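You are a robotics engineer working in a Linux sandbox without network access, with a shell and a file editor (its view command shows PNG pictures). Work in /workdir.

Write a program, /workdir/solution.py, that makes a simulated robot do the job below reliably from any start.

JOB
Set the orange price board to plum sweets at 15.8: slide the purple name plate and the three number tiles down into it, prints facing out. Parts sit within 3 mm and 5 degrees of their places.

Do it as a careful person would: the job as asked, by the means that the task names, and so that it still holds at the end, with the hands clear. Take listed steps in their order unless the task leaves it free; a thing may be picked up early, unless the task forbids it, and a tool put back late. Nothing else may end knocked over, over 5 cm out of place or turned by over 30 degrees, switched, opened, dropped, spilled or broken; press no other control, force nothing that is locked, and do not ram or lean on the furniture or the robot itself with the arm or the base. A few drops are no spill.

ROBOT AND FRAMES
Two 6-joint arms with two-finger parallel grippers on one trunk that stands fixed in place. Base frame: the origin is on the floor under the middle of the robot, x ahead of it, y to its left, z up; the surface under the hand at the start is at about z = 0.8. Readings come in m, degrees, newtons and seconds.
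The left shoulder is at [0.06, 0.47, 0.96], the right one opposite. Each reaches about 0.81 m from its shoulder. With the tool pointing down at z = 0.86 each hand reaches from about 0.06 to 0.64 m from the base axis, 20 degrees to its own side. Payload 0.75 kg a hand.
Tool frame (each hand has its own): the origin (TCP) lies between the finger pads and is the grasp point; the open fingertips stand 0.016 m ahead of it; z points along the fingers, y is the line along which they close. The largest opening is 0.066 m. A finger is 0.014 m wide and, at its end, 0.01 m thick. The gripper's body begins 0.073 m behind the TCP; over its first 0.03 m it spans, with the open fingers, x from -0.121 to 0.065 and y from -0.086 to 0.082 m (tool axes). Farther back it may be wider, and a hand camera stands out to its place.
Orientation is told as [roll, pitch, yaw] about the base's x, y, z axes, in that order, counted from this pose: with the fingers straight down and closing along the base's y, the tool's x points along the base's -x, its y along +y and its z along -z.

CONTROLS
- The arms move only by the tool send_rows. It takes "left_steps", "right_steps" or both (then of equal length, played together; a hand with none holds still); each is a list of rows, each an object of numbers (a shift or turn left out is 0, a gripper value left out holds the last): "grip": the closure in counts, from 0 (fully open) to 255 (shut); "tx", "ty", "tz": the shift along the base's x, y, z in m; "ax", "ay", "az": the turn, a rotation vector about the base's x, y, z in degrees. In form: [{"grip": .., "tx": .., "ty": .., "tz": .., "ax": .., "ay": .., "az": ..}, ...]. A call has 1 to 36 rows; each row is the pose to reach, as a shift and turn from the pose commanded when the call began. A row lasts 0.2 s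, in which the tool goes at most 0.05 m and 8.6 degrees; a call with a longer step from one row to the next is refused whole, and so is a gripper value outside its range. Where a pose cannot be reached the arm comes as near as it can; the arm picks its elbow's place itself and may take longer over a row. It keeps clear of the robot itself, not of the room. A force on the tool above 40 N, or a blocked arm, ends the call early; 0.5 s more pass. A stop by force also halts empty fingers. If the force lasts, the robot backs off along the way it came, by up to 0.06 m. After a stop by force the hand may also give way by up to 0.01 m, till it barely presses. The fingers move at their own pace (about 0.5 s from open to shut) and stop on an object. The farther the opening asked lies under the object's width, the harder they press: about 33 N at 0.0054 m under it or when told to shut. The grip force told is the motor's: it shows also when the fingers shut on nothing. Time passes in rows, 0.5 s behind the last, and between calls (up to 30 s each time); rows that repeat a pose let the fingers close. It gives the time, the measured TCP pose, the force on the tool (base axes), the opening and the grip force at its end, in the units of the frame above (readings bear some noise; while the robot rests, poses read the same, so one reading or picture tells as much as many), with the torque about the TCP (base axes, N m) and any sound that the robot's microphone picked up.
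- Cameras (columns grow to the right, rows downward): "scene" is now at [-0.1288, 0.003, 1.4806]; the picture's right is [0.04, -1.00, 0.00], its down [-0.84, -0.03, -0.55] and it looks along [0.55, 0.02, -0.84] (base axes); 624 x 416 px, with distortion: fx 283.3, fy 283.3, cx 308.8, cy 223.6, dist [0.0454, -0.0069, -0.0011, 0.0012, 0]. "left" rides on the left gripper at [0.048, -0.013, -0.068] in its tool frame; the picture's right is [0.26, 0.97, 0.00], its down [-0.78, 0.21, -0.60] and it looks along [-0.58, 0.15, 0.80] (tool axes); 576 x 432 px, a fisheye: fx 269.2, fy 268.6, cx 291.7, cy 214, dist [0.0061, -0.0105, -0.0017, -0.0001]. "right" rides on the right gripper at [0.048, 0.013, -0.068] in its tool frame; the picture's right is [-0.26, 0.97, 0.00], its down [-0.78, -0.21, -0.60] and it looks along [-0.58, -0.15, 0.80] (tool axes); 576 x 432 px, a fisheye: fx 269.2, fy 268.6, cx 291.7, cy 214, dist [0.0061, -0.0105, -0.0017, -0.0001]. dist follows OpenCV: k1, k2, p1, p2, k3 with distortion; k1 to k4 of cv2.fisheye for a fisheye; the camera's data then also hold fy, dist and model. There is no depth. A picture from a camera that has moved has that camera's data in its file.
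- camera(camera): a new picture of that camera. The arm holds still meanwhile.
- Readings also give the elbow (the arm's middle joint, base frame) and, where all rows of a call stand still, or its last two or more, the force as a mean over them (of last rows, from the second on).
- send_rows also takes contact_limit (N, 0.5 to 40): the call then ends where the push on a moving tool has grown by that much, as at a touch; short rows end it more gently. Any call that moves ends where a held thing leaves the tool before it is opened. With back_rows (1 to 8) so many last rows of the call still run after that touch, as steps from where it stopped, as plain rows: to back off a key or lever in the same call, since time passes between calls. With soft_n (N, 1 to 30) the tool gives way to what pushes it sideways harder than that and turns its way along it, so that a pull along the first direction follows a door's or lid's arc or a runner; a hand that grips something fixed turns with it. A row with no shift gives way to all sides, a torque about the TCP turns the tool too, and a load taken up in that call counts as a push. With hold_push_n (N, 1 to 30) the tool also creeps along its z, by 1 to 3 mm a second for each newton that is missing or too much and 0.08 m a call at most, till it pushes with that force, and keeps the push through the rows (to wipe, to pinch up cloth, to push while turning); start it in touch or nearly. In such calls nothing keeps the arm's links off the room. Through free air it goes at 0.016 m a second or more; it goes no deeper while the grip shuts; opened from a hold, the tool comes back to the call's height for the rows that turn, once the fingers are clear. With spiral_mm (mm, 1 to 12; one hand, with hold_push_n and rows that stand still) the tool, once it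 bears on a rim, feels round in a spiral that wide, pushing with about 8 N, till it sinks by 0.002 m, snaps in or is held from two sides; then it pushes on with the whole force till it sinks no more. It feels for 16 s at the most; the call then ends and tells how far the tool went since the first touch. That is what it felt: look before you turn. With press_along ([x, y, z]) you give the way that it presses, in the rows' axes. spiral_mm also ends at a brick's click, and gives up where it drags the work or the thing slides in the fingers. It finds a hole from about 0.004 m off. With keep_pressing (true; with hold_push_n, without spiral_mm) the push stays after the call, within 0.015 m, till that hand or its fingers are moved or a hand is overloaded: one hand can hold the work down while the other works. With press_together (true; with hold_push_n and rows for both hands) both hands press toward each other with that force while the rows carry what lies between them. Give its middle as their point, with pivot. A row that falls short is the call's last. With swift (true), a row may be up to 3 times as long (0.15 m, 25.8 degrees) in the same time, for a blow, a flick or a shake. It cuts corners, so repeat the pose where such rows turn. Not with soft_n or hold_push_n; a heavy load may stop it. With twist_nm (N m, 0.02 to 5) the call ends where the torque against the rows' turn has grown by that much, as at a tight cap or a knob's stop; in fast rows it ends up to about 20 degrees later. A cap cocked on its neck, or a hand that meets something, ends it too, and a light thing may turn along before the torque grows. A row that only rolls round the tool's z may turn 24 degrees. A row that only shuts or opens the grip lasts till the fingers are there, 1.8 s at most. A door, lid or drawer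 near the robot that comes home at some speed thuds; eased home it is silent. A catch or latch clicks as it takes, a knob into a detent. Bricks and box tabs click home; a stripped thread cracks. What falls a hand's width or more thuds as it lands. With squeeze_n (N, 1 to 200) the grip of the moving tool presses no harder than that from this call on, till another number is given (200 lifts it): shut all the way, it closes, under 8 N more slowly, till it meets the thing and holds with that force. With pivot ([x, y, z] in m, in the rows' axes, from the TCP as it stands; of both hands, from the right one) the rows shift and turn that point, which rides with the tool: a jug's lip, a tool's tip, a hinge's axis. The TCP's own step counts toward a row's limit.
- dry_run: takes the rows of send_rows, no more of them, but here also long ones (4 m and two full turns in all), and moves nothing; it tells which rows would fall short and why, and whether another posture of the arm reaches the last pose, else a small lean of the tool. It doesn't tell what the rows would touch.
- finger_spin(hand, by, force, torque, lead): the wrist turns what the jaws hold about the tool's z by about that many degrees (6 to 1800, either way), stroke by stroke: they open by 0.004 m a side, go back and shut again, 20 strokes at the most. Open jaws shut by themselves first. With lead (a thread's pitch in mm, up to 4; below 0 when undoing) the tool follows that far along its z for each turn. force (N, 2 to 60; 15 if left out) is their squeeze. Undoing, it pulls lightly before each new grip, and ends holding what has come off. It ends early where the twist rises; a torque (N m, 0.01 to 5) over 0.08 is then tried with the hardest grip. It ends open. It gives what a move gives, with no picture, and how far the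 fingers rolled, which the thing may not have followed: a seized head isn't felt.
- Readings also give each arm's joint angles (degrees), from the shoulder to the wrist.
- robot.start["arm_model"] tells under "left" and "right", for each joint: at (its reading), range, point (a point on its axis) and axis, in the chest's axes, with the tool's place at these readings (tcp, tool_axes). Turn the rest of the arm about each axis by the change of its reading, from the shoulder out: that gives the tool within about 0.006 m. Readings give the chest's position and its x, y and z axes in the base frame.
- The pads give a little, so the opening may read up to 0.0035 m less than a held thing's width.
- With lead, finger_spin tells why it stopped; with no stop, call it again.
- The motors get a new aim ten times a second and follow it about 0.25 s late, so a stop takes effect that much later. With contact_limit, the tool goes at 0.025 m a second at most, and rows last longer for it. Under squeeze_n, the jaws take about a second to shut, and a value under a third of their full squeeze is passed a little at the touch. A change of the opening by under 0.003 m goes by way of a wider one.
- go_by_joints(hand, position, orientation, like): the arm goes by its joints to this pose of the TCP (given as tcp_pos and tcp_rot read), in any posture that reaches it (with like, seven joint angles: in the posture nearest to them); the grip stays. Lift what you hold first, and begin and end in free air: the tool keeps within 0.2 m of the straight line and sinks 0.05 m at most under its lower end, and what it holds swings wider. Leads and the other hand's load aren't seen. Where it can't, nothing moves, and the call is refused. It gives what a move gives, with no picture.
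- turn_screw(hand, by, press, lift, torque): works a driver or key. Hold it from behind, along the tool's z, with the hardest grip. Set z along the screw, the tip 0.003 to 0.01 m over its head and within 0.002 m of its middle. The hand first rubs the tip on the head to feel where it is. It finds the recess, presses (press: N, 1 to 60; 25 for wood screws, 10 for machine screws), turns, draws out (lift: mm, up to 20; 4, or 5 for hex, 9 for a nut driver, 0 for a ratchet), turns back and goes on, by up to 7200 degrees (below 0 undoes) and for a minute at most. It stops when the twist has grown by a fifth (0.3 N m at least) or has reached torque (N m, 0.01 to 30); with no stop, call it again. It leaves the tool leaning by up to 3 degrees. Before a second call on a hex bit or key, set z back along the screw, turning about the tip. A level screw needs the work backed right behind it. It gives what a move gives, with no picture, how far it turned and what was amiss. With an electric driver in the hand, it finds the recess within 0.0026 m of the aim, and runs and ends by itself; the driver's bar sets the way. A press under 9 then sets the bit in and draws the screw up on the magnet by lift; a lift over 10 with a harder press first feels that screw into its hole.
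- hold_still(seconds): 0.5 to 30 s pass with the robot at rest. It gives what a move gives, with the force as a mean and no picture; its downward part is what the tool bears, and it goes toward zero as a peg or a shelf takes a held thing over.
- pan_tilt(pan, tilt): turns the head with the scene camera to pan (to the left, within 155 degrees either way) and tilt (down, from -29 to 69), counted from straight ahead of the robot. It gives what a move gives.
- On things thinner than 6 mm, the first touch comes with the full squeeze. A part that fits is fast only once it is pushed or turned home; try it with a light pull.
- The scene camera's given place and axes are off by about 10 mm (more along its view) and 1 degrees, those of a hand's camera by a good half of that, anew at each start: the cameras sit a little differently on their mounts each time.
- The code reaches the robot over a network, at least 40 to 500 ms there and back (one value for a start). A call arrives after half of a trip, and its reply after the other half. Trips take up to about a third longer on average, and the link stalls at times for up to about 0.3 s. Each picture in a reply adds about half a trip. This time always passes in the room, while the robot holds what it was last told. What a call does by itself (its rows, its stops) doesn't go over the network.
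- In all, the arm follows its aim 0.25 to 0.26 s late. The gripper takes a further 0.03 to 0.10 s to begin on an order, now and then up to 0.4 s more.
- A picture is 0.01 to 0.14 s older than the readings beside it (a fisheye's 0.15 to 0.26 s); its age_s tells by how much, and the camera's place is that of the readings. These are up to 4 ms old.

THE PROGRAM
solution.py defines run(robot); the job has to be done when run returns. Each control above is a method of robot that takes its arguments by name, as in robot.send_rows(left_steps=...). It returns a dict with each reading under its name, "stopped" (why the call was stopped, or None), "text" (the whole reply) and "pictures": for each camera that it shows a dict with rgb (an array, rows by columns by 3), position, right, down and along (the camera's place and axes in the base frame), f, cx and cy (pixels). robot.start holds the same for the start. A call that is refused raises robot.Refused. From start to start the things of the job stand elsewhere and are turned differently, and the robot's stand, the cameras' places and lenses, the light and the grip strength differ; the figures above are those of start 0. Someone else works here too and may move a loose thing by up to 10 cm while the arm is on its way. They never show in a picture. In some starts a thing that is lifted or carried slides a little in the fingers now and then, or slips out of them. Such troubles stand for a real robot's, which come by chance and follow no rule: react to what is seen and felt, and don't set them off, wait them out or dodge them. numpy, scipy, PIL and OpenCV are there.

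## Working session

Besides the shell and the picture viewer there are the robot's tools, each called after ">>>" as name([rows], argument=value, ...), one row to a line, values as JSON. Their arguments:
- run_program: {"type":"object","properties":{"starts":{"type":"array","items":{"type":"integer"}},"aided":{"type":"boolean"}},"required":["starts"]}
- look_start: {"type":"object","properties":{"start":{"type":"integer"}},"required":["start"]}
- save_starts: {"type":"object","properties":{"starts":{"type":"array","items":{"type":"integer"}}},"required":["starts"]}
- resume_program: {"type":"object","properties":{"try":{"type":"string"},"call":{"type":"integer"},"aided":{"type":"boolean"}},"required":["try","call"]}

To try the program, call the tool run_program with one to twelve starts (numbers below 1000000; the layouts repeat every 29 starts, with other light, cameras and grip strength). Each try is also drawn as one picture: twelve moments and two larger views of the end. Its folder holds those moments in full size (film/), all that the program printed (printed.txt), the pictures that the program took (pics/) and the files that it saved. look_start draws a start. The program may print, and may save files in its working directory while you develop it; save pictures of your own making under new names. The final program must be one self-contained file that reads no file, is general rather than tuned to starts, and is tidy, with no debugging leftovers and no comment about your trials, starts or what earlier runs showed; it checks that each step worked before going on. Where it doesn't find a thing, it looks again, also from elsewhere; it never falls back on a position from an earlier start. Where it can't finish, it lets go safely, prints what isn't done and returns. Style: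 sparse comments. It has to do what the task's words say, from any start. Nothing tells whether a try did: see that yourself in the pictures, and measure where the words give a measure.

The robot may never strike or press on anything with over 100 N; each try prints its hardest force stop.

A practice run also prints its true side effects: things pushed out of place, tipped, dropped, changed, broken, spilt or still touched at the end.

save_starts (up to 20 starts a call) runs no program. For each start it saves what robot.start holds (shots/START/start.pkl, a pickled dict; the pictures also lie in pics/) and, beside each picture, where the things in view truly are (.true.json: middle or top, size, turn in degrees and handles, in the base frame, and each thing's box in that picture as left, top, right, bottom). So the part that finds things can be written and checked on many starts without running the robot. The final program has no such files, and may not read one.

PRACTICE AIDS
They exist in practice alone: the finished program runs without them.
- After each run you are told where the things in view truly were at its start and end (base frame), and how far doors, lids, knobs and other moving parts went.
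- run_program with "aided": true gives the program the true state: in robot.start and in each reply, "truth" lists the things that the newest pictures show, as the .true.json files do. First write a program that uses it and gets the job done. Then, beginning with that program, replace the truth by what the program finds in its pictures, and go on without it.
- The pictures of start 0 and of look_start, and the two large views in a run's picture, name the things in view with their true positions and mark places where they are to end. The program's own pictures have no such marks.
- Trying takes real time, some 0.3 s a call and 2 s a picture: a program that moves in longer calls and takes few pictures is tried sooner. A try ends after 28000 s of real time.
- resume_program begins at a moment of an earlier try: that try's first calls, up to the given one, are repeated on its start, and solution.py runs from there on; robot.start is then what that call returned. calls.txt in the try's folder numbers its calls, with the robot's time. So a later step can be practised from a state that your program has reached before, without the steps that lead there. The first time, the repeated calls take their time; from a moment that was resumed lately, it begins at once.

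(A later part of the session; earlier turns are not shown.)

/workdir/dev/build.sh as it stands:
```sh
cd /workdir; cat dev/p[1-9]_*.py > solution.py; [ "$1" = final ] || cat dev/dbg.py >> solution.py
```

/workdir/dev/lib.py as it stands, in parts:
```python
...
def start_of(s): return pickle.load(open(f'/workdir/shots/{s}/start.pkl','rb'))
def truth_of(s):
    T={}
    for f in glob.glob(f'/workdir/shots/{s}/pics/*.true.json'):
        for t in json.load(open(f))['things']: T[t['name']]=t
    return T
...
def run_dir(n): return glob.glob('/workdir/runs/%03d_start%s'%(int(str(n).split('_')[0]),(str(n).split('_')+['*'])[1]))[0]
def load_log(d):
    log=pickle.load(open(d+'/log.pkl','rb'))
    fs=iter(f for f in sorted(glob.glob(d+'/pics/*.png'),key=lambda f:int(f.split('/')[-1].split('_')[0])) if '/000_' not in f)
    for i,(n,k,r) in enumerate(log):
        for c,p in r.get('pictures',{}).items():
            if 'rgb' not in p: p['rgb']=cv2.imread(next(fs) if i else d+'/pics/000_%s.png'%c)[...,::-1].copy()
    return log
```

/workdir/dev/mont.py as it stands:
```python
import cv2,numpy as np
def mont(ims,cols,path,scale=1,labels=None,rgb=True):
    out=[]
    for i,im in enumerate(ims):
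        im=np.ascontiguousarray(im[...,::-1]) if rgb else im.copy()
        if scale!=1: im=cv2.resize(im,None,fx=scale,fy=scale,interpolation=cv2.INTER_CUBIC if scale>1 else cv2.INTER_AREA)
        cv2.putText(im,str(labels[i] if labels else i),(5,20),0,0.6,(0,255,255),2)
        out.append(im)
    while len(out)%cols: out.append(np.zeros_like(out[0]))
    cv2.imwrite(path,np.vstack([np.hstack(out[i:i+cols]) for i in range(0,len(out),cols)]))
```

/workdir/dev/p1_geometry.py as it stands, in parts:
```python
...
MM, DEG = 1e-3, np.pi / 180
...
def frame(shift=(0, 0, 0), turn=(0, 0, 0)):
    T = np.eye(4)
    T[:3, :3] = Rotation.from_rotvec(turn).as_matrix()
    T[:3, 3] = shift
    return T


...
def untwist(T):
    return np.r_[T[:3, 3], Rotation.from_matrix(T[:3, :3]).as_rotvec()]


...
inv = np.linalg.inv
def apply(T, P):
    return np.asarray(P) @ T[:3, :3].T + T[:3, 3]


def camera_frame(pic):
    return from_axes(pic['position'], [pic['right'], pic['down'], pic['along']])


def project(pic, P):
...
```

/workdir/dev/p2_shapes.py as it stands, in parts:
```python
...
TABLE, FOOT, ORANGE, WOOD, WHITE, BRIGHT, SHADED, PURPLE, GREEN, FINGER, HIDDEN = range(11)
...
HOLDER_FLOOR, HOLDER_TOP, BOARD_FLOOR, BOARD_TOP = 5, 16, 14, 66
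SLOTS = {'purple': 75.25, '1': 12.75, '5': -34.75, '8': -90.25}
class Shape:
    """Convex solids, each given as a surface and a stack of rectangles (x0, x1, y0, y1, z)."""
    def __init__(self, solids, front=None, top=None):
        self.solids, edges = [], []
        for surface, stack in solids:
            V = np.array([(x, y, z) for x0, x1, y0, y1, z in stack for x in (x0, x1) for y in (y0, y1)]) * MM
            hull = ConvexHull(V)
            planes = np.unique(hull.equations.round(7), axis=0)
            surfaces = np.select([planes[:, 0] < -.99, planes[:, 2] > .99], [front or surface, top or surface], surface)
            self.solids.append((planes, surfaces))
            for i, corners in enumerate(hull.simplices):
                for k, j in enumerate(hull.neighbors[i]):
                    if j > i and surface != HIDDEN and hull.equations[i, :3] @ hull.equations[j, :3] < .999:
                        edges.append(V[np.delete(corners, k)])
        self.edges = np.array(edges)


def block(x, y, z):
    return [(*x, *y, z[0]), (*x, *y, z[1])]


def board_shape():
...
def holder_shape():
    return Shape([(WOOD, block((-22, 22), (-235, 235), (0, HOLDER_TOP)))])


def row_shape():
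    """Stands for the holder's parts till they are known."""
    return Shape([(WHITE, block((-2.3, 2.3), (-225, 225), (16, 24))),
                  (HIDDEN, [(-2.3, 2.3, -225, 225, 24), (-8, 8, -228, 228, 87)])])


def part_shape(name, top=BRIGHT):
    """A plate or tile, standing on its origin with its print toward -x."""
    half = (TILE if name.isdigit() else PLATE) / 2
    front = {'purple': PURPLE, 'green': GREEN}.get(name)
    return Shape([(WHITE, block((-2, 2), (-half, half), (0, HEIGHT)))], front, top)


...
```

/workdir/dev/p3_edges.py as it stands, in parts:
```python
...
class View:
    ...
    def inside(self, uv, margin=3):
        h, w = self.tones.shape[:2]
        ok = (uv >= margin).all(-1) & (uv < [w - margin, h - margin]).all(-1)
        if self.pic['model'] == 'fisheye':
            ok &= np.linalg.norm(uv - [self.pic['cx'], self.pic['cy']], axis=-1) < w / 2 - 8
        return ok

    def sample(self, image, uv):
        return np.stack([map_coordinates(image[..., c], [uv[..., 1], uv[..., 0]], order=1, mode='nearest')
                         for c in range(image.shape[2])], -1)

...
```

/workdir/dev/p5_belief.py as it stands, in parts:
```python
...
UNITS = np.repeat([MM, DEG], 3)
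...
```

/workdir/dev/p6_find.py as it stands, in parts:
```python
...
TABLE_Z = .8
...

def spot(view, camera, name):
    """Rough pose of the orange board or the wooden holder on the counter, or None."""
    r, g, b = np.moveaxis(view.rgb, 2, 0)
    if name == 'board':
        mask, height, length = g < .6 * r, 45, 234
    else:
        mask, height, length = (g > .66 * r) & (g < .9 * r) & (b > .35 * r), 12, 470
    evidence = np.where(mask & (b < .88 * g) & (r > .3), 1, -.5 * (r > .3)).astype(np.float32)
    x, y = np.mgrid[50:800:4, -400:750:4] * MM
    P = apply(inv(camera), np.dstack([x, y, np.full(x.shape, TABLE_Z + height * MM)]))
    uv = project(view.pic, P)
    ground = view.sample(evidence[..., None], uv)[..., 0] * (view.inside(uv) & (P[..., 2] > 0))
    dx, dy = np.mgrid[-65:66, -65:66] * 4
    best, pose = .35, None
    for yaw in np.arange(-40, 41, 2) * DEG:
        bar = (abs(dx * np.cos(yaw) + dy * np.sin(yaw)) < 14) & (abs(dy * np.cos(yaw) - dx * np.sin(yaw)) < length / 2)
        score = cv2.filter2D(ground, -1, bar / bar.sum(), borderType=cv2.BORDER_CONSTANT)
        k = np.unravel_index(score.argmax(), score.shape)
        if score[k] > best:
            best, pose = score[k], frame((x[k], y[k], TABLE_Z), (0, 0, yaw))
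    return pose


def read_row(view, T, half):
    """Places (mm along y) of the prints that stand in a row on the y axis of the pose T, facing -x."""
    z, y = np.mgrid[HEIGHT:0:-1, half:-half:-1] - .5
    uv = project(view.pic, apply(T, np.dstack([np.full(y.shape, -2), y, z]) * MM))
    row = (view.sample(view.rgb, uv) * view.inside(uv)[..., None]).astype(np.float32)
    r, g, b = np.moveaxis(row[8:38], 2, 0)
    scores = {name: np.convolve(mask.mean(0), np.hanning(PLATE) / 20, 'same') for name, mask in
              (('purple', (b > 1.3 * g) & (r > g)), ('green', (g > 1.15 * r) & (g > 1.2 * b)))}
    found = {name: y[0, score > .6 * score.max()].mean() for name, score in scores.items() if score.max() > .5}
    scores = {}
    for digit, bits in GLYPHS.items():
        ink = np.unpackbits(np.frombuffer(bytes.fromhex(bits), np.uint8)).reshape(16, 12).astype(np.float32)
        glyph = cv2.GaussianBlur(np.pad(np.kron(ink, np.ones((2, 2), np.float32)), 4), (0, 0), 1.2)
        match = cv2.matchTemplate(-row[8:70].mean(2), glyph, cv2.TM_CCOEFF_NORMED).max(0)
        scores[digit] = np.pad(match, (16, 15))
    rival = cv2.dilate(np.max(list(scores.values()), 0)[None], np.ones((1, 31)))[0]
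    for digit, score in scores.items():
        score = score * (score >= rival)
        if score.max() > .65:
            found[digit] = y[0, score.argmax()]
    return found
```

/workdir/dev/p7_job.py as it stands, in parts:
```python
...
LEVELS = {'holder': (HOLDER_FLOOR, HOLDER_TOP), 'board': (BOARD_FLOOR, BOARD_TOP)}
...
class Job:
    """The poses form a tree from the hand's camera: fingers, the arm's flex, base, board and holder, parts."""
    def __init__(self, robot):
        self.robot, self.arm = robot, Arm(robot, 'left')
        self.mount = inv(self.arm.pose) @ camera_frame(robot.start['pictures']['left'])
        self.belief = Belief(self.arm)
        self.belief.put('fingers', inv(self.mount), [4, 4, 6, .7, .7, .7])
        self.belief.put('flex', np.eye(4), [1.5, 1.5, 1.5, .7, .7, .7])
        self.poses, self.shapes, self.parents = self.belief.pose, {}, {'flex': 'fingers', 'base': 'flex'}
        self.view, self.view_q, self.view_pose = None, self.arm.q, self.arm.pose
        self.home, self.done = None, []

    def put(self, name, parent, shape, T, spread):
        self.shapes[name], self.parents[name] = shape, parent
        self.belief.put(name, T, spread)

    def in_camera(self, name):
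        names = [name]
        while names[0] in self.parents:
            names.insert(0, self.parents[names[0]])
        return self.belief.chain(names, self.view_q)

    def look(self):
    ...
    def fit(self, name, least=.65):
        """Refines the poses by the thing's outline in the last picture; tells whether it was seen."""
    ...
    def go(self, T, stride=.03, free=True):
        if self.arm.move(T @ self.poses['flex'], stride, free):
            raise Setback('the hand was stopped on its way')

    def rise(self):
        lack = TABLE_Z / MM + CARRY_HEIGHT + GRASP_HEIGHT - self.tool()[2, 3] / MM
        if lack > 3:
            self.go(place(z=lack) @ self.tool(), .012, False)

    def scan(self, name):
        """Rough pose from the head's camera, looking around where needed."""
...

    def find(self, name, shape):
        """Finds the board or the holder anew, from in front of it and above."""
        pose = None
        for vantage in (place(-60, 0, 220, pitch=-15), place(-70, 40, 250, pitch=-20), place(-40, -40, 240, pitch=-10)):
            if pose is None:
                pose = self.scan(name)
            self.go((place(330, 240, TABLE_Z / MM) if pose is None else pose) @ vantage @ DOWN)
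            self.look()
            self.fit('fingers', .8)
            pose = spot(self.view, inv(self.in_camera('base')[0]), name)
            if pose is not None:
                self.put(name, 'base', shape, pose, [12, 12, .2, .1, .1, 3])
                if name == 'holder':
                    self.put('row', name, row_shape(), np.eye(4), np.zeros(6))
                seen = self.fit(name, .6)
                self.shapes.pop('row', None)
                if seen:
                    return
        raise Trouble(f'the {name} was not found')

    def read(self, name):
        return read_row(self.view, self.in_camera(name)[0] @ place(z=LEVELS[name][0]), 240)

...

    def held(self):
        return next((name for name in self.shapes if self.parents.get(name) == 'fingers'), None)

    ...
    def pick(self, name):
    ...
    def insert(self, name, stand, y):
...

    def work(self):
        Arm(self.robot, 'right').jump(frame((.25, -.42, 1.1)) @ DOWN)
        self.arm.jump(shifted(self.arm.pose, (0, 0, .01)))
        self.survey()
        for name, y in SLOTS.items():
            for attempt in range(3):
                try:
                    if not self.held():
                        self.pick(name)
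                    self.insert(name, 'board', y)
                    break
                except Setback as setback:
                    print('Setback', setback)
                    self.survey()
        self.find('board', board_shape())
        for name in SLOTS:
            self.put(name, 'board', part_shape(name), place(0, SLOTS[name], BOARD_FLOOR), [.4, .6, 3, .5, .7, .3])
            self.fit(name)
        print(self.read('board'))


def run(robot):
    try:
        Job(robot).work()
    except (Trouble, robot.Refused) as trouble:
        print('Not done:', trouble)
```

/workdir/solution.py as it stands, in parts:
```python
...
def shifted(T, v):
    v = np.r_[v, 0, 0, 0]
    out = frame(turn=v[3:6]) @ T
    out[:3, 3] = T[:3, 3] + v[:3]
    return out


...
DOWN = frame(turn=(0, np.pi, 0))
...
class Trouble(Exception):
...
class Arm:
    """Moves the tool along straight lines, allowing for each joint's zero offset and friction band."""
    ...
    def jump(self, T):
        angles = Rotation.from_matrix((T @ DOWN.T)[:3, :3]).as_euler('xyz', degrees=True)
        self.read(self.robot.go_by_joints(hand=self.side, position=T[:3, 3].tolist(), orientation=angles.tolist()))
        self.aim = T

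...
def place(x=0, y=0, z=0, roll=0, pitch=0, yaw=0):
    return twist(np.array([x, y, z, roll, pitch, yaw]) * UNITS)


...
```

```bash
cd /workdir; grep FIT runs/013_start2/dbg.txt | cut -c1-230; ls runs/013_start2/pics | tail -20
```

```text
5 FIT fingers ok q 0.99 0.88 n 157 v [-1.2 3.4 -0.1 -0.7 0.5 -0.2] chi 1.5 sd [0.1 0.1 0.3 0.3 0.3 0.2] pose [3.0 0.6 84.8 31.0 24.9 -72.3] 
5 FIT board ok q 0.93 0.83 n 258 v [-2.8 -2.0 -0.5 1.3 -0.4 2.7] chi 1.3 sd [0.5 0.4 0.9 0.7 0.4 0.4] pose [401.6 252.6 800.0 0.0 -0.0 -1.6] E [-0.3 -0.2 -0.1 0.8 -0.3 -0.5][0.4 -0.6 0.1 -0.4 -0.2 -0.1]
8 FIT fingers ok q 1.00 1.00 n 148 v [-0.0 -0.0 -0.0 -0.1 0.1 -0.1] chi 0.5 sd [0.1 0.1 0.2 0.2 0.2 0.2] pose [3.0 0.6 84.8 31.0 25.0 -72.4] 
8 FIT holder ok q 0.97 0.06 n 131 v [13.2 8.3 2.4 0.3 -0.6 0.4] chi 1.3 sd [0.9 3.3 1.8 0.8 0.8 0.4] pose [278.2 191.8 800.0 0.0 0.0 -2.0] E [-0.1 -0.2 -0.1 1.3 -0.7 -0.6][-0.7 -0.6 -1.1 -0.1 -0.5 -0.2]
8 FIT holder ok q 1.00 1.00 n 162 v [-0.6 -1.8 1.2 0.1 -0.0 0.1] chi 0.8 sd [0.4 2.4 0.8 0.7 0.7 0.4] pose [277.7 189.7 800.0 0.0 0.0 -2.0] E [-0.2 -0.3 0.0 1.3 -0.9 -0.8][-1.1 -0.9 -2.0 -0.1 -0.6 -0.2]
8 FIT purple ok q 0.97 0.85 n 39 v [-0.2 3.5 0.4 -0.3 -4.1 -0.2] chi 1.5 sd [0.7 0.5 1.2 0.6 0.4 0.4] pose [-0.0 -73.0 5.0 -0.0 -3.9 -0.0] 
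8 FIT green ok q 0.84 0.67 n 51 v [0.3 -4.9 -0.6 -0.1 -3.4 -0.1] chi 1.8 sd [0.9 1.2 1.6 0.5 0.5 0.4] pose [-0.0 189.8 5.0 0.0 -3.3 -0.1] 
8 FIT 1 ok q 1.00 1.00 n 46 v [0.0 1.6 -0.0 -0.1 3.1 -0.1] chi 1.1 sd [0.5 0.4 0.7 0.4 0.4 0.4] pose [0.0 -2.3 5.0 -0.0 3.0 -0.0] 
8 FIT 2 ok q 0.93 0.84 n 41 v [0.3 -0.2 -0.4 0.1 2.7 0.1] chi 1.0 sd [0.7 0.6 1.2 0.4 0.6 0.3] pose [0.0 -148.4 5.0 0.0 2.6 0.1] 
8 FIT 3 ok q 0.95 0.89 n 40 v [0.1 1.2 -0.1 -0.0 3.1 -0.0] chi 1.1 sd [0.5 0.5 0.7 0.4 0.5 0.3] pose [0.0 56.6 5.0 -0.0 3.0 -0.0] 
8 FIT 5 ok q 0.88 0.72 n 41 v [0.2 -0.1 -0.3 0.1 2.4 0.1] chi 0.8 sd [0.8 1.0 1.3 0.4 0.6 0.3] pose [0.0 -206.4 5.0 -0.0 2.3 0.1] 
8 FIT 8 ok q 0.91 0.80 n 35 v [0.1 1.2 -0.2 -0.0 3.0 -0.1] chi 1.1 sd [0.5 0.7 0.8 0.3 0.6 0.3] pose [0.0 115.5 5.0 0.0 2.9 -0.1] 
11 FIT holder ok q 1.00 1.00 n 147 v [-4.1 1.3 0.7 1.0 0.6 -0.4] chi 0.8 sd [0.4 2.3 1.3 0.7 1.4 0.1] pose [277.4 192.5 800.0 0.0 0.0 -1.9] E [-0.3 -0.2 -0.1 1.6 -0.9 -0.7][-2.1 -1.4 -1.6 0.6 0.3 -0.0]
11 FIT purple ok q 0.97 0.87 n 58 v [-0.2 0.0 0.2 0.2 1.6 0.0] chi 1.2 sd [0.3 0.7 0.8 0.4 0.2 0.2] pose [0.0 -73.7 5.0 0.0 -4.1 0.0] 
13 FIT holder ok q 1.00 1.00 n 174 v [-0.8 -0.3 0.3 0.0 -0.2 -0.0] chi 1.0 sd [0.2 1.1 0.6 0.3 0.5 0.1] pose [277.9 189.8 800.0 0.0 0.0 -1.8] E [-0.4 -0.3 -0.1 1.8 -1.3 -0.8][-1.1 1.2 -2.7 1.6 0.0 -0.2]
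13 FIT purple ok q 0.91 0.64 n 150 v [-0.1 0.2 0.1 0.0 -0.0 0.0] chi 0.6 sd [0.2 0.5 0.4 0.3 0.2 0.1] pose [-0.1 -73.4 5.0 0.0 -3.8 0.0] 
20 FIT purple ok q 0.61 0.28 n 131 v [-1.5 -0.7 0.4 0.1 0.7 -0.2] chi 1.3 sd [0.2 0.6 1.1 0.4 0.2 0.3] pose [0.6 2.3 74.3 -8.1 -0.7 0.2] 
20 FIT board ok q 0.99 0.95 n 157 v [-2.7 -0.8 -0.5 -0.0 -0.2 0.1] chi 0.8 sd [0.2 0.5 1.0 0.6 0.3 0.2] pose [400.7 246.6 800.0 0.0 -0.0 -1.1] E [-0.3 -0.2 -0.2 1.7 -1.2 -0.4][-2.0 -0.9 -2.0 1.5 0.1 -0.1]
23 FIT purple ok q 0.59 0.23 n 150 v [0.0 -0.1 0.6 -0.2 -0.1 -0.0] chi 0.9 sd [0.1 0.5 1.0 0.4 0.1 0.3] pose [0.7 2.2 73.8 -7.9 -0.6 0.2] 
23 FIT board ok q 0.96 0.59 n 164 v [-0.4 0.3 -0.3 0.0 -0.1 -0.0] chi 0.8 sd [0.2 0.5 0.8 0.5 0.2 0.1] pose [400.2 246.9 800.0 0.0 -0.0 -1.0] E [-0.3 -0.3 -0.2 1.8 -1.1 -0.4][-2.1 -1.2 -2.5 1.4 0.1 0.0]
25 FIT purple ok q 0.50 0.23 n 125 v [-0.1 0.1 0.6 -0.1 -0.0 0.0] chi 0.7 sd [0.1 0.5 0.9 0.3 0.1 0.2] pose [0.9 1.9 73.2 -7.7 -0.5 0.2] 
25 FIT board ok q 0.98 0.91 n 140 v [0.2 -0.1 -0.0 -0.1 -0.1 0.0] chi 0.5 sd [0.2 0.3 0.7 0.4 0.2 0.1] pose [400.2 247.0 800.0 -0.0 -0.0 -1.0] E [-0.3 -0.3 -0.1 1.7 -1.1 -0.3][-2.0 -1.3 -2.2 1.3 0.1 0.0]
43 FIT board ok q 0.96 0.84 n 301 v [0.5 -0.1 -0.1 -0.0 -0.0 0.0] chi 0.9 sd [0.2 0.3 0.4 0.2 0.2 0.1] pose [400.3 246.7 800.0 -0.0 -0.0 -0.9] E [-0.3 -0.3 -0.1 1.8 -1.2 -0.3][-1.8 -0.8 -1.6 1.3 0.0 0.0]
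43 FIT purple ok q 0.88 0.45 n 128 v [-0.2 -0.1 0.0 0.1 -0.3 0.0] chi 0.7 sd [0.3 0.5 1.0 0.4 0.2 0.2] pose [-0.2 75.1 13.9 0.1 -0.3 0.0] 
46 FIT holder ok q 1.00 1.00 n 194 v [-0.2 -0.1 1.0 0.1 -0.0 0.0] chi 0.5 sd [0.2 2.0 0.7 0.3 0.6 0.1] pose [276.8 190.4 800.0 0.0 0.0 -1.2] E [-0.3 -0.3 -0.1 1.7 -1.2 -0.3][-2.2 -1.1 -2.7 1.3 0.1 -0.0]
46 FIT 1 ok q 0.97 0.68 n 80 v [0.1 1.1 -0.3 -0.2 -0.0 0.1] chi 0.8 sd [0.3 0.5 0.7 0.3 0.2 0.3] pose [0.1 -1.5 5.0 -0.0 3.1 0.1] 
48 FIT holder ok q 1.00 1.00 n 145 v [-0.1 -0.2 0.2 0.0 -0.0 0.0] chi 0.3 sd [0.1 1.2 0.6 0.2 0.4 0.1] pose [276.7 189.8 800.0 0.0 0.0 -1.2] E [-0.3 -0.2 -0.2 1.8 -1.2 -0.3][-0.9 -1.0 -2.9 1.3 -0.1 0.0]
48 FIT 1 ok q 1.00 1.00 n 90 v [0.1 -0.5 -0.2 0.0 0.0 0.2] chi 1.0 sd [0.2 0.5 0.5 0.2 0.2 0.2] pose [0.1 -1.3 4.9 -0.0 3.1 0.2] 
55 FIT 1 ok q 0.84 0.35 n 88 v [-1.4 0.3 0.0 -0.1 0.9 -0.4] chi 1.2 sd [0.2 0.7 1.0 0.4 0.2 0.4] pose [0.2 1.3 75.6 -8.0 -0.9 0.3] 
55 FIT board ok q 0.99 0.68 n 182 v [0.4 -0.5 -1.3 -0.0 0.2 -0.1] chi 0.8 sd [0.2 0.8 0.8 0.4 0.2 0.1] pose [400.5 245.3 800.0 -0.0 -0.0 -0.8] E [-0.2 -0.2 -0.2 1.9 -1.3 -0.3][-1.4 -0.1 -1.2 1.4 -0.1 0.0]
58 FIT 1 ok q 0.82 0.48 n 88 v [0.1 -0.2 0.0 -0.1 -0.1 -0.0] chi 0.6 sd [0.1 0.6 0.9 0.4 0.2 0.3] pose [0.2 1.3 75.6 -7.9 -0.8 0.3] 
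58 FIT board ok q 0.96 0.81 n 193 v [-0.1 0.4 -0.1 0.1 -0.1 0.0] chi 0.7 sd [0.1 0.5 0.6 0.3 0.2 0.1] pose [400.2 245.4 800.0 0.0 -0.0 -0.8] E [-0.2 -0.3 -0.1 1.9 -1.3 -0.2][-1.5 -0.5 -1.4 1.3 0.0 0.1]
60 FIT 1 ok q 0.83 0.51 n 90 v [-0.0 0.0 -0.0 0.0 -0.0 0.0] chi 0.2 sd [0.1 0.5 0.9 0.3 0.2 0.3] pose [0.2 1.3 75.7 -7.9 -0.8 0.3] 
60 FIT board ok q 0.99 0.90 n 187 v [-0.1 0.1 0.0 -0.0 -0.1 0.0] chi 0.4 sd [0.1 0.5 0.5 0.3 0.2 0.1] pose [400.1 245.5 800.0 0.0 -0.0 -0.8] E [-0.2 -0.3 -0.1 1.9 -1.3 -0.2][-1.4 -0.7 -1.5 1.3 -0.0 0.1]
78 FIT board ok q 0.96 0.60 n 285 v [0.2 -0.3 -0.3 -0.0 -0.0 0.0] chi 0.7 sd [0.2 0.4 0.5 0.2 0.2 0.1] pose [400.1 245.3 800.0 -0.0 -0.0 -0.7] E [-0.2 -0.2 -0.1 1.9 -1.3 -0.2][-1.6 -0.5 -1.0 1.3 -0.0 0.1]
78 FIT 1 ok q 0.98 0.91 n 53 v [0.1 -0.1 0.3 0.0 -0.1 0.1] chi 0.5 sd [0.3 0.5 0.9 0.4 0.2 0.3] pose [0.1 12.7 14.4 0.0 -0.1 0.1] 
81 FIT holder ok q 0.66 0.21 n 96 v [0.5 0.8 1.8 0.1 -0.0 -0.2] chi 0.5 sd [1.0 0.6 3.1 0.8 0.9 0.3] pose [275.8 189.3 800.0 -0.0 0.0 -1.1] E [-0.2 -0.2 -0.2 1.9 -1.3 -0.2][-1.3 -0.5 -2.3 1.3 0.1 0.2]
81 FIT 5 ok q 0.97 0.92 n 58 v [0.0 1.2 0.5 -0.5 1.5 0.3] chi 2.2 sd [0.4 0.6 1.0 0.5 0.3 0.3] pose [0.1 -205.6 5.0 0.0 3.1 0.1] 
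83 FIT holder ok q 0.99 0.92 n 79 v [-0.7 -0.6 -0.1 0.0 -0.2 -0.1] chi 1.7 sd [0.6 0.5 1.8 0.5 0.5 0.2] pose [274.9 187.4 800.0 -0.0 0.0 -0.9] E [-0.2 -0.1 -0.1 2.0 -1.4 -0.1][1.3 0.7 -2.5 2.2 -0.6 0.1]
83 FIT 5 ok q 0.97 0.90 n 89 v [0.0 -0.2 -0.3 0.2 0.0 0.2] chi 1.1 sd [0.3 0.5 0.6 0.4 0.2 0.2] pose [0.1 -205.4 4.9 -0.0 3.5 0.3] 
90 FIT 5 ok q 0.74 0.31 n 86 v [-1.2 -0.0 0.4 0.2 0.9 -0.3] chi 1.2 sd [0.2 0.8 1.0 0.5 0.2 0.5] pose [0.1 2.6 75.2 -8.2 -0.8 0.2] 
90 FIT board ok q 1.00 1.00 n 181 v [2.6 -0.5 -0.9 0.0 -0.7 -0.0] chi 0.8 sd [0.2 0.7 0.9 0.5 0.2 0.2] pose [400.0 243.6 800.0 -0.0 -0.0 -0.6] E [-0.2 -0.1 -0.1 2.0 -1.5 -0.2][0.6 1.1 -0.5 1.5 -0.3 0.1]
93 FIT 5 ok q 0.80 0.38 n 87 v [0.0 -0.1 -0.0 -0.0 -0.0 -0.0] chi 0.3 sd [0.1 0.6 0.9 0.4 0.2 0.3] pose [0.1 2.6 75.3 -8.2 -0.8 0.2] 
93 FIT board ok q 0.97 0.88 n 181 v [-0.6 -0.0 0.1 0.1 -0.0 0.1] chi 1.0 sd [0.1 0.5 0.6 0.4 0.2 0.1] pose [399.8 243.6 800.0 -0.0 -0.0 -0.6] E [-0.1 -0.2 -0.1 2.0 -1.4 -0.2][0.2 0.4 -1.0 1.4 -0.2 0.1]
95 FIT 5 ok q 0.80 0.42 n 87 v [0.0 -0.1 -0.0 -0.0 -0.0 -0.0] chi 0.2 sd [0.1 0.5 0.9 0.4 0.2 0.3] pose [0.1 2.7 75.3 -8.2 -0.8 0.3] 
95 FIT board ok q 0.97 0.89 n 187 v [-0.1 0.1 -0.1 0.0 -0.1 -0.0] chi 0.7 sd [0.1 0.4 0.5 0.3 0.2 0.1] pose [399.7 243.6 800.0 -0.0 -0.0 -0.6] E [-0.1 -0.2 -0.1 2.0 -1.4 -0.2][0.2 0.0 -1.2 1.3 -0.2 0.1]
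100 FIT 5 ok q 0.83 0.48 n 88 v [0.0 -0.0 0.0 -0.0 0.0 0.0] chi 0.1 sd [0.1 0.5 0.9 0.4 0.2 0.2] pose [0.1 2.7 75.3 -8.2 -0.8 0.3] 
100 FIT board ok q 0.98 0.95 n 182 v [0.3 -0.0 -0.0 -0.0 -0.1 0.0] chi 0.8 sd [0.1 0.3 0.5 0.3 0.2 0.1] pose [399.7 243.6 800.0 -0.0 0.0 -0.7] E [-0.1 -0.2 -0.2 2.0 -1.4 -0.2][0.2 0.1 -1.3 1.2 -0.2 0.1]
102 FIT 5 ok q 0.81 0.47 n 86 v [-0.0 -0.0 -0.0 -0.0 0.0 -0.0] chi 0.1 sd [0.1 0.5 0.9 0.3 0.1 0.2] pose [0.1 2.7 75.3 -8.2 -0.8 0.3] 
102 FIT board ok q 0.97 0.91 n 189 v [-0.2 -0.0 0.0 0.0 -0.0 -0.0] chi 0.7 sd [0.1 0.3 0.4 0.2 0.2 0.1] pose [399.7 243.6 800.0 -0.0 0.0 -0.7] E [-0.2 -0.2 -0.2 2.0 -1.3 -0.2][0.2 -0.1 -1.5 1.2 -0.2 0.1]
121 FIT board ok q 0.97 0.80 n 208 v [0.5 -0.2 -0.1 -0.0 -0.1 -0.0] chi 0.8 sd [0.2 0.3 0.5 0.2 0.2 0.1] pose [399.6 243.5 800.0 -0.0 0.0 -0.6] E [-0.2 -0.2 -0.1 2.0 -1.4 -0.2][0.1 0.1 -1.3 1.1 -0.2 0.2]
121 FIT 5 ok q 0.98 0.92 n 52 v [0.2 -0.1 0.3 0.0 -0.0 0.1] chi 0.6 sd [0.3 0.5 0.9 0.4 0.2 0.3] pose [0.2 -34.8 14.3 0.0 -0.0 0.1] 
124 FIT holder ok q 1.00 0.99 n 207 v [-1.0 -0.1 1.9 -0.0 0.0 -0.2] chi 1.0 sd [0.2 2.1 0.7 0.2 0.5 0.1] pose [274.1 187.0 800.1 -0.0 0.0 -1.0] E [-0.1 -0.3 -0.1 2.0 -1.4 -0.2][-0.3 -0.4 -3.2 1.1 -0.3 0.3]
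124 FIT 8 ok q 0.97 0.66 n 59 v [-0.1 -1.4 -0.2 0.0 0.6 0.1] chi 1.2 sd [0.3 0.5 0.7 0.2 0.2 0.3] pose [-0.0 116.9 5.0 -0.0 3.6 0.1] 
126 FIT holder ok q 1.00 1.00 n 181 v [-0.2 0.0 -0.0 0.0 -0.0 -0.0] chi 0.3 sd [0.2 1.2 0.4 0.1 0.4 0.1] pose [274.3 186.7 800.1 -0.0 0.0 -1.0] E [-0.1 -0.3 -0.1 2.0 -1.4 -0.2][-1.5 -0.0 -3.2 1.2 -0.2 0.3]
126 FIT 8 ok q 0.90 0.72 n 80 v [0.0 -0.2 -0.1 -0.0 -0.0 0.1] chi 0.6 sd [0.2 0.4 0.4 0.2 0.2 0.2] pose [-0.0 116.9 4.9 -0.0 3.7 0.2] 
133 FIT 8 ok q 0.82 0.51 n 77 v [-1.0 -0.9 0.2 -0.5 0.7 0.0] chi 1.0 sd [0.2 0.6 1.0 0.4 0.2 0.4] pose [0.1 2.9 74.8 -7.6 -0.7 -0.1] 
133 FIT board ok q 0.97 0.61 n 160 v [0.2 1.5 -1.3 0.0 0.1 0.1] chi 0.7 sd [0.4 0.4 1.0 0.4 0.2 0.2] pose [399.6 243.6 799.9 0.0 -0.0 -0.6] E [-0.1 -0.3 -0.1 2.0 -1.5 -0.2][-0.4 0.6 -1.9 1.2 -0.2 0.1]
136 FIT 8 ok q 0.80 0.48 n 86 v [-0.0 0.0 0.0 -0.0 0.0 -0.0] chi 0.2 sd [0.1 0.5 1.0 0.4 0.2 0.3] pose [0.1 2.9 74.8 -7.6 -0.7 -0.1] 
136 FIT board ok q 0.98 0.97 n 148 v [-0.1 0.4 -0.2 0.0 -0.1 -0.0] chi 0.7 sd [0.3 0.4 0.8 0.4 0.2 0.2] pose [399.4 243.7 799.9 0.0 -0.0 -0.6] E [-0.1 -0.4 -0.1 2.0 -1.5 -0.2][-0.1 0.2 -2.0 1.1 -0.2 0.2]
138 FIT 8 ok q 0.75 0.49 n 75 v [-0.0 -0.1 -0.0 -0.0 0.0 -0.0] chi 0.3 sd [0.1 0.5 1.0 0.4 0.2 0.3] pose [0.1 3.0 74.8 -7.5 -0.7 -0.0] 
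138 FIT board ok q 0.97 0.97 n 150 v [0.0 0.0 0.1 -0.0 -0.0 -0.0] chi 0.3 sd [0.2 0.3 0.7 0.4 0.2 0.1] pose [399.4 243.7 799.9 0.0 -0.0 -0.6] E [-0.1 -0.3 -0.1 2.0 -1.5 -0.2][-0.1 0.2 -2.0 1.1 -0.2 0.2]
157 FIT board ok q 0.91 0.53 n 149 v [0.2 -0.2 -0.2 -0.1 -0.0 0.0] chi 0.5 sd [0.2 0.3 0.7 0.3 0.2 0.1] pose [399.4 243.7 799.9 0.0 -0.0 -0.6] E [-0.1 -0.3 -0.1 2.0 -1.5 -0.1][0.1 0.2 -1.8 1.1 -0.3 0.2]
157 FIT 8 ok q 1.00 1.00 n 49 v [0.1 -0.1 -0.2 0.1 0.1 0.1] chi 0.4 sd [0.4 0.5 1.1 0.4 0.4 0.3] pose [0.0 -90.3 13.9 0.1 0.1 0.1] 
168 FIT fingers ok q 0.99 0.94 n 154 v [0.0 -0.0 -0.0 -0.1 0.0 -0.0] chi 0.6 sd [0.1 0.1 0.2 0.2 0.2 0.1] pose [3.0 0.6 84.7 31.1 24.9 -72.3] 
179 FIT fingers ok q 1.00 1.00 n 157 v [0.0 -0.0 0.0 -0.1 0.0 -0.0] chi 0.5 sd [0.1 0.1 0.1 0.1 0.1 0.1] pose [3.0 0.6 84.7 31.1 24.9 -72.3] 
190 FIT fingers ok q 0.99 0.98 n 153 v [0.0 -0.0 0.0 -0.0 0.0 -0.0] chi 0.3 sd [0.1 0.1 0.1 0.1 0.1 0.1] pose [3.0 0.6 84.7 31.0 25.0 -72.3] 
204_scene.json
204_scene.png
206_scene.json
206_scene.png
208_scene.json
208_scene.png
210_left.json
210_left.png
211_scene.json
211_scene.png
213_scene.json
213_scene.png
215_scene.json
215_scene.png
217_scene.json
217_scene.png
219_scene.json
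219_scene.png
221_left.json
221_left.png
```

View /workdir/runs/013_start2/film.png

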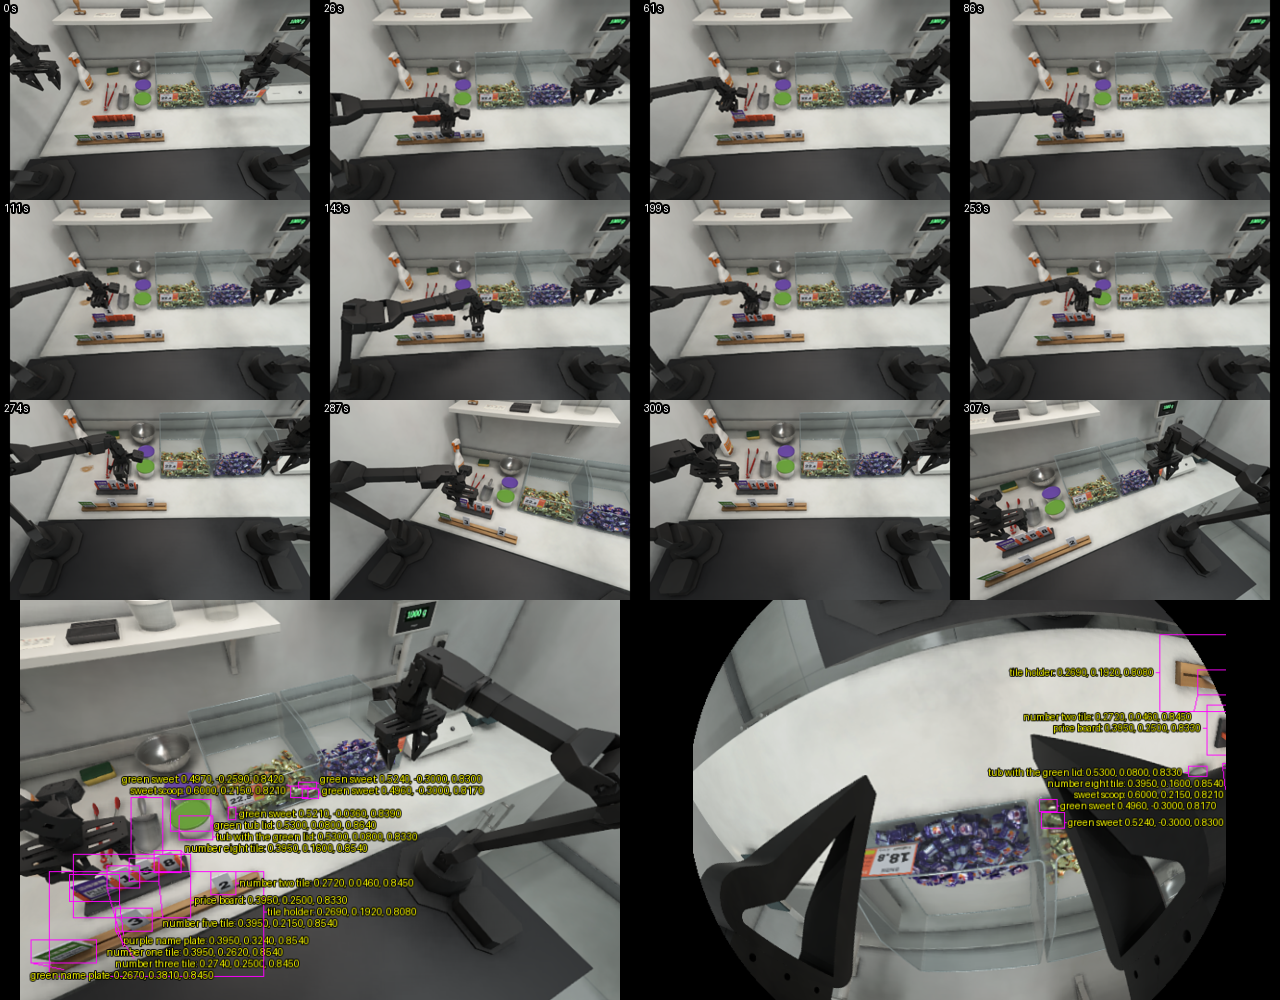

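```bash
cd /workdir; python3 - <<'E'
exec(open('dev/lib.py').read())
d=run_dir('13_2');log=load_log(d)
ids=[i for i,l in enumerate(log) if l[0]=='camera' and i>157]
print([(i,list(log[i][2]['pictures'])) for i in ids])
ims=[cv2.resize(list(log[i][2]['pictures'].values())[0]['rgb'],(624,432)) for i in [2 if log[2][0]=='camera' else 3,5,8,ids[0],ids[2],168]]
mont(ims,3,'/tmp/m1.png')
E
```

```text
[(158, ['scene']), (160, ['scene']), (162, ['scene']), (164, ['scene']), (166, ['scene']), (168, ['left']), (169, ['scene']), (171, ['scene']), (173, ['scene']), (175, ['scene']), (177, ['scene']), (179, ['left']), (180, ['scene']), (182, ['scene']), (184, ['scene']), (186, ['scene']), (188, ['scene']), (190, ['left'])]
```

View /tmp/m1.png

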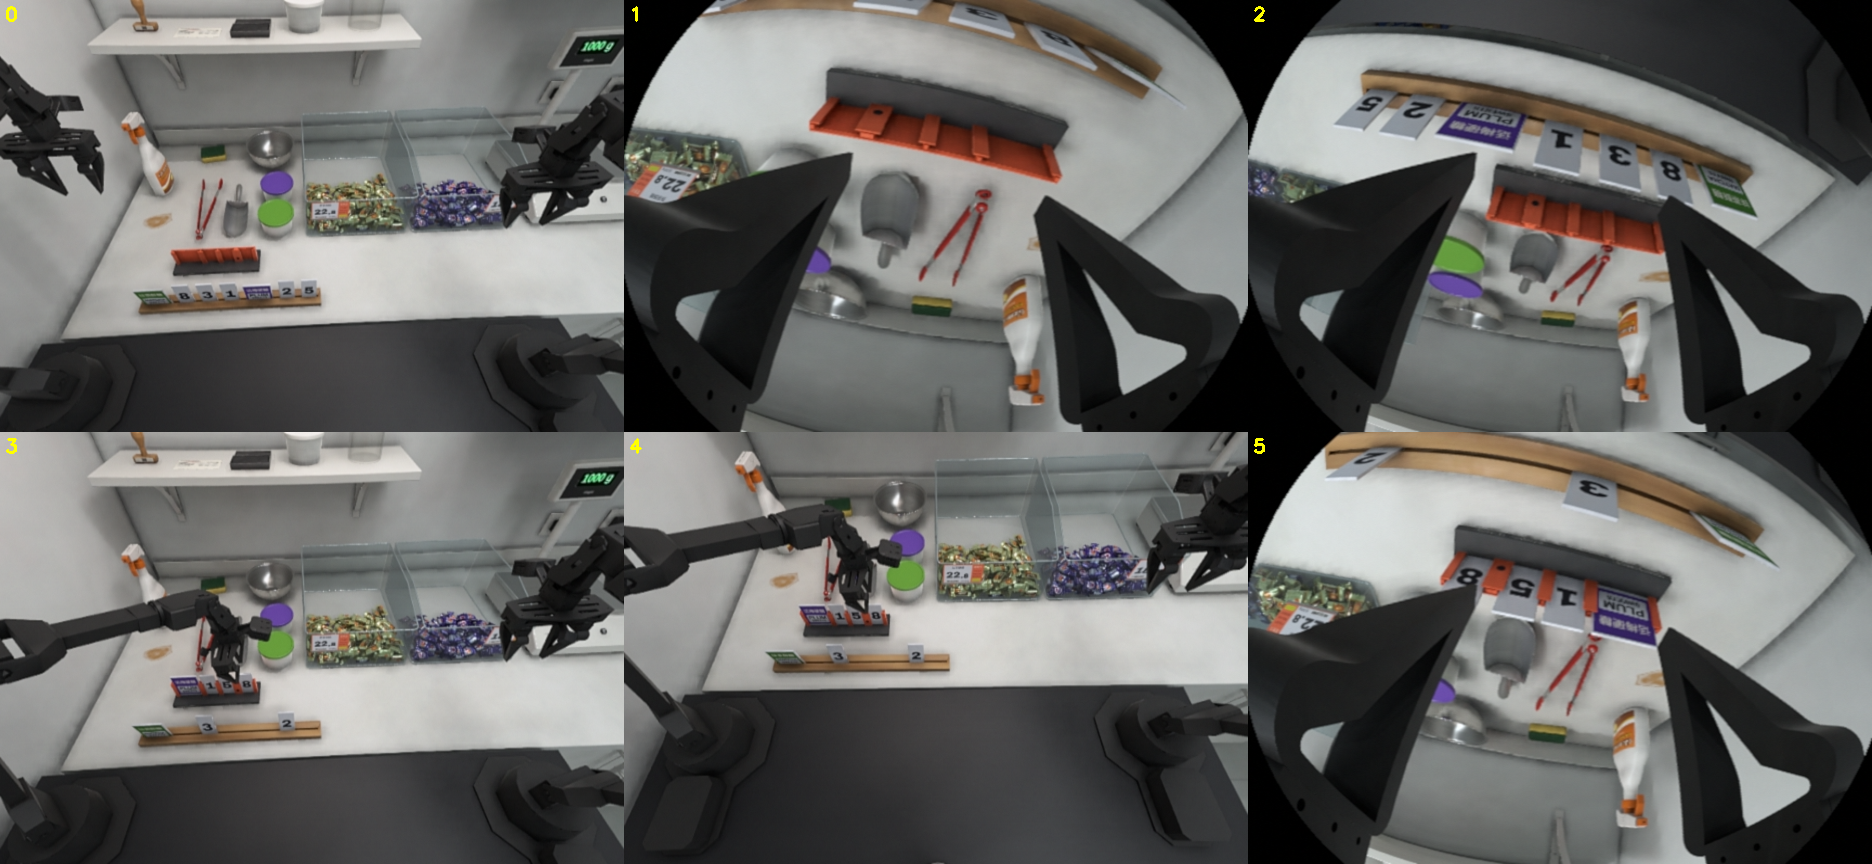

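```bash
cd /workdir; python3 - <<'E'
p='dev/p6_find.py'; s=open(p).read()
a=s.index('def spot(');b=s.index('def read_row')
s=s[:a]+'''def spot(view, camera, name):
    """Rough pose of the orange board with its dark foot, or of the wooden holder; None if it does not show."""
    r, g, b = np.moveaxis(view.rgb, 2, 0)
    warm = (b < .88 * g) & (r > .3)
    if name == 'board':
        best, bars = .12, [(warm & (g < .6 * r), 45, 0, 234), ((r < .55) & (abs(r - b) < .08), 14, -22, 244)]
    else:
        best, bars = .5, [(warm & (g > .66 * r) & (g < .9 * r) & (b > .35 * r), 12, 0, 470)]
    x, y = np.mgrid[50:800:4, -400:750:4] * MM
    maps = []
    for mask, height, _, _ in bars:
        P = apply(inv(camera), np.dstack([x, y, np.full(x.shape, TABLE_Z + height * MM)]))
        uv = project(view.pic, P)
        maps.append(view.sample(mask[..., None].astype(np.float32), uv)[..., 0] * (view.inside(uv) & (P[..., 2] > 0)))
    dx, dy = np.mgrid[-65:66, -65:66] * 4
    pose = None
    for yaw in np.arange(-40, 41, 2) * DEG:
        across, along, score = dx * np.cos(yaw) + dy * np.sin(yaw), dy * np.cos(yaw) - dx * np.sin(yaw), 1
        for ground, (_, _, middle, length) in zip(maps, bars):
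            bar = (abs(across - middle) < 14) & (abs(along) < length / 2)
            score = score * cv2.filter2D(ground, -1, bar / bar.sum(), borderType=cv2.BORDER_CONSTANT)
        k = np.unravel_index(score.argmax(), score.shape)
        if score[k] > best:
            best, pose = score[k], frame((x[k], y[k], TABLE_Z), (0, 0, yaw))
    spot.best = best
    return pose


'''+s[b:]
open(p,'w').write(s)
E
cat > dev/tspot.py <<'E'
exec(open('/workdir/dev/lib.py').read())
import os
for s in sorted(map(int,os.listdir('/workdir/shots'))):
    st=start_of(s);T=truth_of(s);pic=st['pictures']['scene'];v=View(pic);o=[]
    for n,tn in (('board','price board'),('holder','tile holder')):
        p=spot(v,camera_frame(pic),n)
        t=T.get(tn)
        o.append('%s %s %.2f'%(n,None if p is None else ((untwist(p)/UNITS)[[0,1,5]]-([*np.array(t['middle'][:2])*1e3,0] if t else 0)).round(),spot.best))
    print(s,*o)
d=run_dir('13_2');log=load_log(d)
for i,l in enumerate(log):
    if l[0]=='camera' and (i>157 or i<9):
        c,pic=list(l[2]['pictures'].items())[0];p=spot(View(pic),camera_frame(pic),'board');print(i,c,None if p is None else (untwist(p)/UNITS)[[0,1,5]],'%.2f'%spot.best)
E
python3 dev/tspot.py
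```

```text
Traceback (most recent call last):
  File "/workdir/dev/tspot.py", line 8, in <module>
    o.append('%s %s %.2f'%(n,None if p is None else ((untwist(p)/UNITS)[[0,1,5]]-([*np.array(t['middle'][:2])*1e3,0] if t else 0)).round(),spot.best))
                                                                                             ~^^^^^^^^^^
KeyError: 'middle'
```

```bash
cd /workdir; python3 - <<'E'
exec(open('/workdir/dev/lib.py').read())
print(truth_of(1)['tile holder'])
E
```

```text
{'name': 'tile holder', 'centre': [0.334, 0.253, 0.808], 'size': [0.47, 0.044, 0.016], 'yaw': -94.0, 'tilt': 0, 'foot_top_z': [0.8, 0.816], 'box': [69, 34, 381, 165]}
```

```bash
cd /workdir; sed -i "s/t\['middle'\]/t['centre']/" dev/tspot.py; python3 dev/tspot.py
```

```text
0 board [ 5. 10.  0.] 0.97 holder [-11.   8.   0.] 0.95
1 board [450. 256.   0.] 0.99 holder [-8. 11. -4.] 0.90
2 board [378. 248.  -2.] 0.95 holder [246. 188.   0.] 0.87
3 board [-13.  -2.   0.] 0.94 holder [-24.  -5.   2.] 0.88
4 board [450. 276.   0.] 0.99 holder [-8. 22.  2.] 0.92
5 board [ 7.  2. -2.] 0.98 holder [-4.  3.  0.] 0.85
6 board [-3.  4.  0.] 0.97 holder [-13.   4.  -6.] 0.92
7 board [  9. -10.   0.] 0.93 holder [ -2. -10.   0.] 0.89
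8 board [-19.   0.  -2.] 0.95 holder [-29.   5.   0.] 0.86
9 board [  1. -10.  -2.] 1.00 holder [-18.  -5.   2.] 0.92
10 board [  5. -10.   0.] 0.71 holder [-12. -14.  -2.] 0.88
11 board [ 3. 30.  0.] 0.86 holder [-13.  25.   2.] 0.92
12 board [-1. 12.  0.] 0.98 holder [258. 208.   6.] 0.90
13 board [23. -6.  0.] 0.88 holder [ 3. -8.  0.] 0.91
14 board [ 9.  6. -2.] 0.98 holder [-5.  2.  4.] 0.92
15 board [7. 2. 0.] 0.75 holder [-15.  11.  -6.] 0.96
16 board [450. 260.   0.] 0.98 holder [318. 224.   8.] 0.95
17 board [386. 296.  -2.] 0.95 holder [-16.  -3.   0.] 0.87
18 board [17. -6.  0.] 0.98 holder [-1. -7. -6.] 0.93
19 board [-3. 10. -2.] 0.96 holder [-11.   4.   8.] 0.89
20 board [27.  6.  0.] 0.99 holder [8. 5. 0.] 0.92
21 board [  9. -14.   0.] 0.97 holder [ -6. -16.   6.] 0.91
22 board [390. 308.   0.] 0.96 holder [266. 220.   2.] 0.89
23 board [398. 296.   0.] 0.97 holder [-9. -2. -2.] 0.89
24 board [-13.   2.  -2.] 0.99 holder [-25.   1.   0.] 0.89
25 board [ 9. -2. -2.] 0.98 holder [-2.  0.  0.] 0.93
26 board [ 3. 22. -4.] 0.96 holder [-7. 28. -4.] 0.92
27 board [-7. -6. -2.] 0.96 holder [-19.  -9.  -2.] 0.90
28 board [ 5.  6. -6.] 0.86 holder [-12.   9.  -6.] 0.93
3 scene [378. 248.  -2.] 0.95
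5 left [402. 268.  -2.] 0.98
6 scene [378. 248.  -2.] 0.95
8 left [418. 264.  -4.] 1.00
158 scene [374. 244.   0.] 0.22
160 scene [378. 244.   0.] 0.19
162 scene [374. 248.   0.] 0.22
164 scene [382. 248.   0.] 0.22
166 scene [370. 248.   0.] 0.25
168 left [402. 260.   2.] 0.26
169 scene [370. 248.   4.] 0.24
171 scene [382. 244.  -2.] 0.21
173 scene [374. 248.   0.] 0.21
175 scene [382. 244.   0.] 0.20
177 scene [370. 248.   4.] 0.24
179 left [402. 268.  -4.] 0.25
180 scene [370. 248.   0.] 0.24
182 scene [378. 244.   0.] 0.19
184 scene [374. 248.   0.] 0.22
186 scene [386. 248.   0.] 0.21
188 scene [370. 248.   0.] 0.25
190 left [398. 264.   0.] 0.26
```

```bash
cd /workdir; sed -i '/spot.best = best/d' dev/p6_find.py; python3 - <<'E'
p='dev/p7_job.py'; s=open(p).read()
a=s.index('    def find(self');b=s.index('    def held(self')
s=s[:a]+'''    def find(self, stand, shape):
        """Finds the board or the holder anew, from in front of it and above."""
        pose = self.poses.get(stand)
        for vantage in (place(-60, 0, 220, pitch=-15), place(-70, 40, 250, pitch=-20), place(-40, -40, 240, pitch=-10)):
            if pose is None:
                pose = self.scan(stand)
            self.go((place(330, 240, TABLE_Z / MM) if pose is None else pose) @ vantage @ DOWN)
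            self.look()
            if not self.held():
                self.fit('fingers', .8)
            pose = spot(self.view, inv(self.in_camera('base')[0]), stand)
            if pose is not None:
                self.put(stand, 'base', shape, pose, [12, 12, .2, .1, .1, 3])
                self.put('row', stand, row_shape(stand), np.eye(4), np.zeros(6))
                seen = self.fit(stand, .6)
                del self.shapes['row']
                if seen:
                    return
        raise Trouble(f'the {stand} was not found')

    def survey(self, stand, shape):
        """Finds the stand and reads which parts are in it."""
        self.rise()
        for name in [name for name in self.shapes if self.parents.get(name) == stand]:
            del self.shapes[name]
        self.find(stand, shape)
        floor = LEVELS[stand][0]
        row = read_row(self.view, self.in_camera(stand)[0] @ place(z=floor), 240 if stand == 'holder' else 125)
        row.pop(self.held(), None)
        spread = [.3, 4, .2, .2, 3, .3] if stand == 'holder' else [.4, 2, 3, .5, .7, .3]
        for name, y in row.items():
            self.put(name, stand, part_shape(name), place(0, y, floor), spread)
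        for name in [stand, *row]:
            self.fit(name)

    def unset(self):
        """The parts that do not sit in their slots."""
        return [name for name, y in SLOTS.items() if name not in self.shapes or self.parents[name] != 'board'
                or np.linalg.norm(self.poses[name][:3, 3] / MM - [0, y, BOARD_FLOOR]) > 3]

'''+s[b:]
a=s.index('    def work(self')
s=s[:a]+'''    def work(self):
        Arm(self.robot, 'right').jump(frame((.25, -.42, 1.1)) @ DOWN)
        self.arm.jump(shifted(self.arm.pose, (0, 0, .01)))
        for attempt in range(8):
            try:
                self.survey('board', board_shape())
                if not self.unset():
                    return
                if not self.held():
                    self.survey('holder', holder_shape())
                for name in self.unset():
                    if self.held() != name:
                        self.pick(name)
                    self.insert(name, 'board', SLOTS[name])
            except Setback as setback:
                print('Looking again:', setback)
        raise Trouble('too many steps failed')


def run(robot):
    job = Job(robot)
    try:
        job.work()
    except (Trouble, robot.Refused) as trouble:
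        print(f'Not done: {", ".join(job.unset())} not set, as {trouble}')
'''
s=s.replace("self.home, self.done = None, []","self.home = None")
open(p,'w').write(s)
p='dev/p2_shapes.py'; s=open(p).read()
a=s.index('def row_shape');b=s.index('def part_shape')
s=s[:a]+'''def row_shape(stand):
    """Covers the room that a stand's parts may take, till they are known."""
    if stand == 'board':
        return Shape([(HIDDEN, block((-2.2, 2.2), (-110, 110), (14, 96)))])
    return Shape([(WHITE, block((-2.3, 2.3), (-225, 225), (16, 24))),
                  (HIDDEN, [(-2.3, 2.3, -225, 225, 24), (-8, 8, -228, 228, 87)])])


'''+s[b:]
s=s.replace("self.edges = np.array(edges)","self.edges = edges")
open(p,'w').write(s)
E
sh dev/build.sh; python3 -c "
import solution as s; s.row_shape('board'); s.board_shape()"
```

```text
(no output)
```

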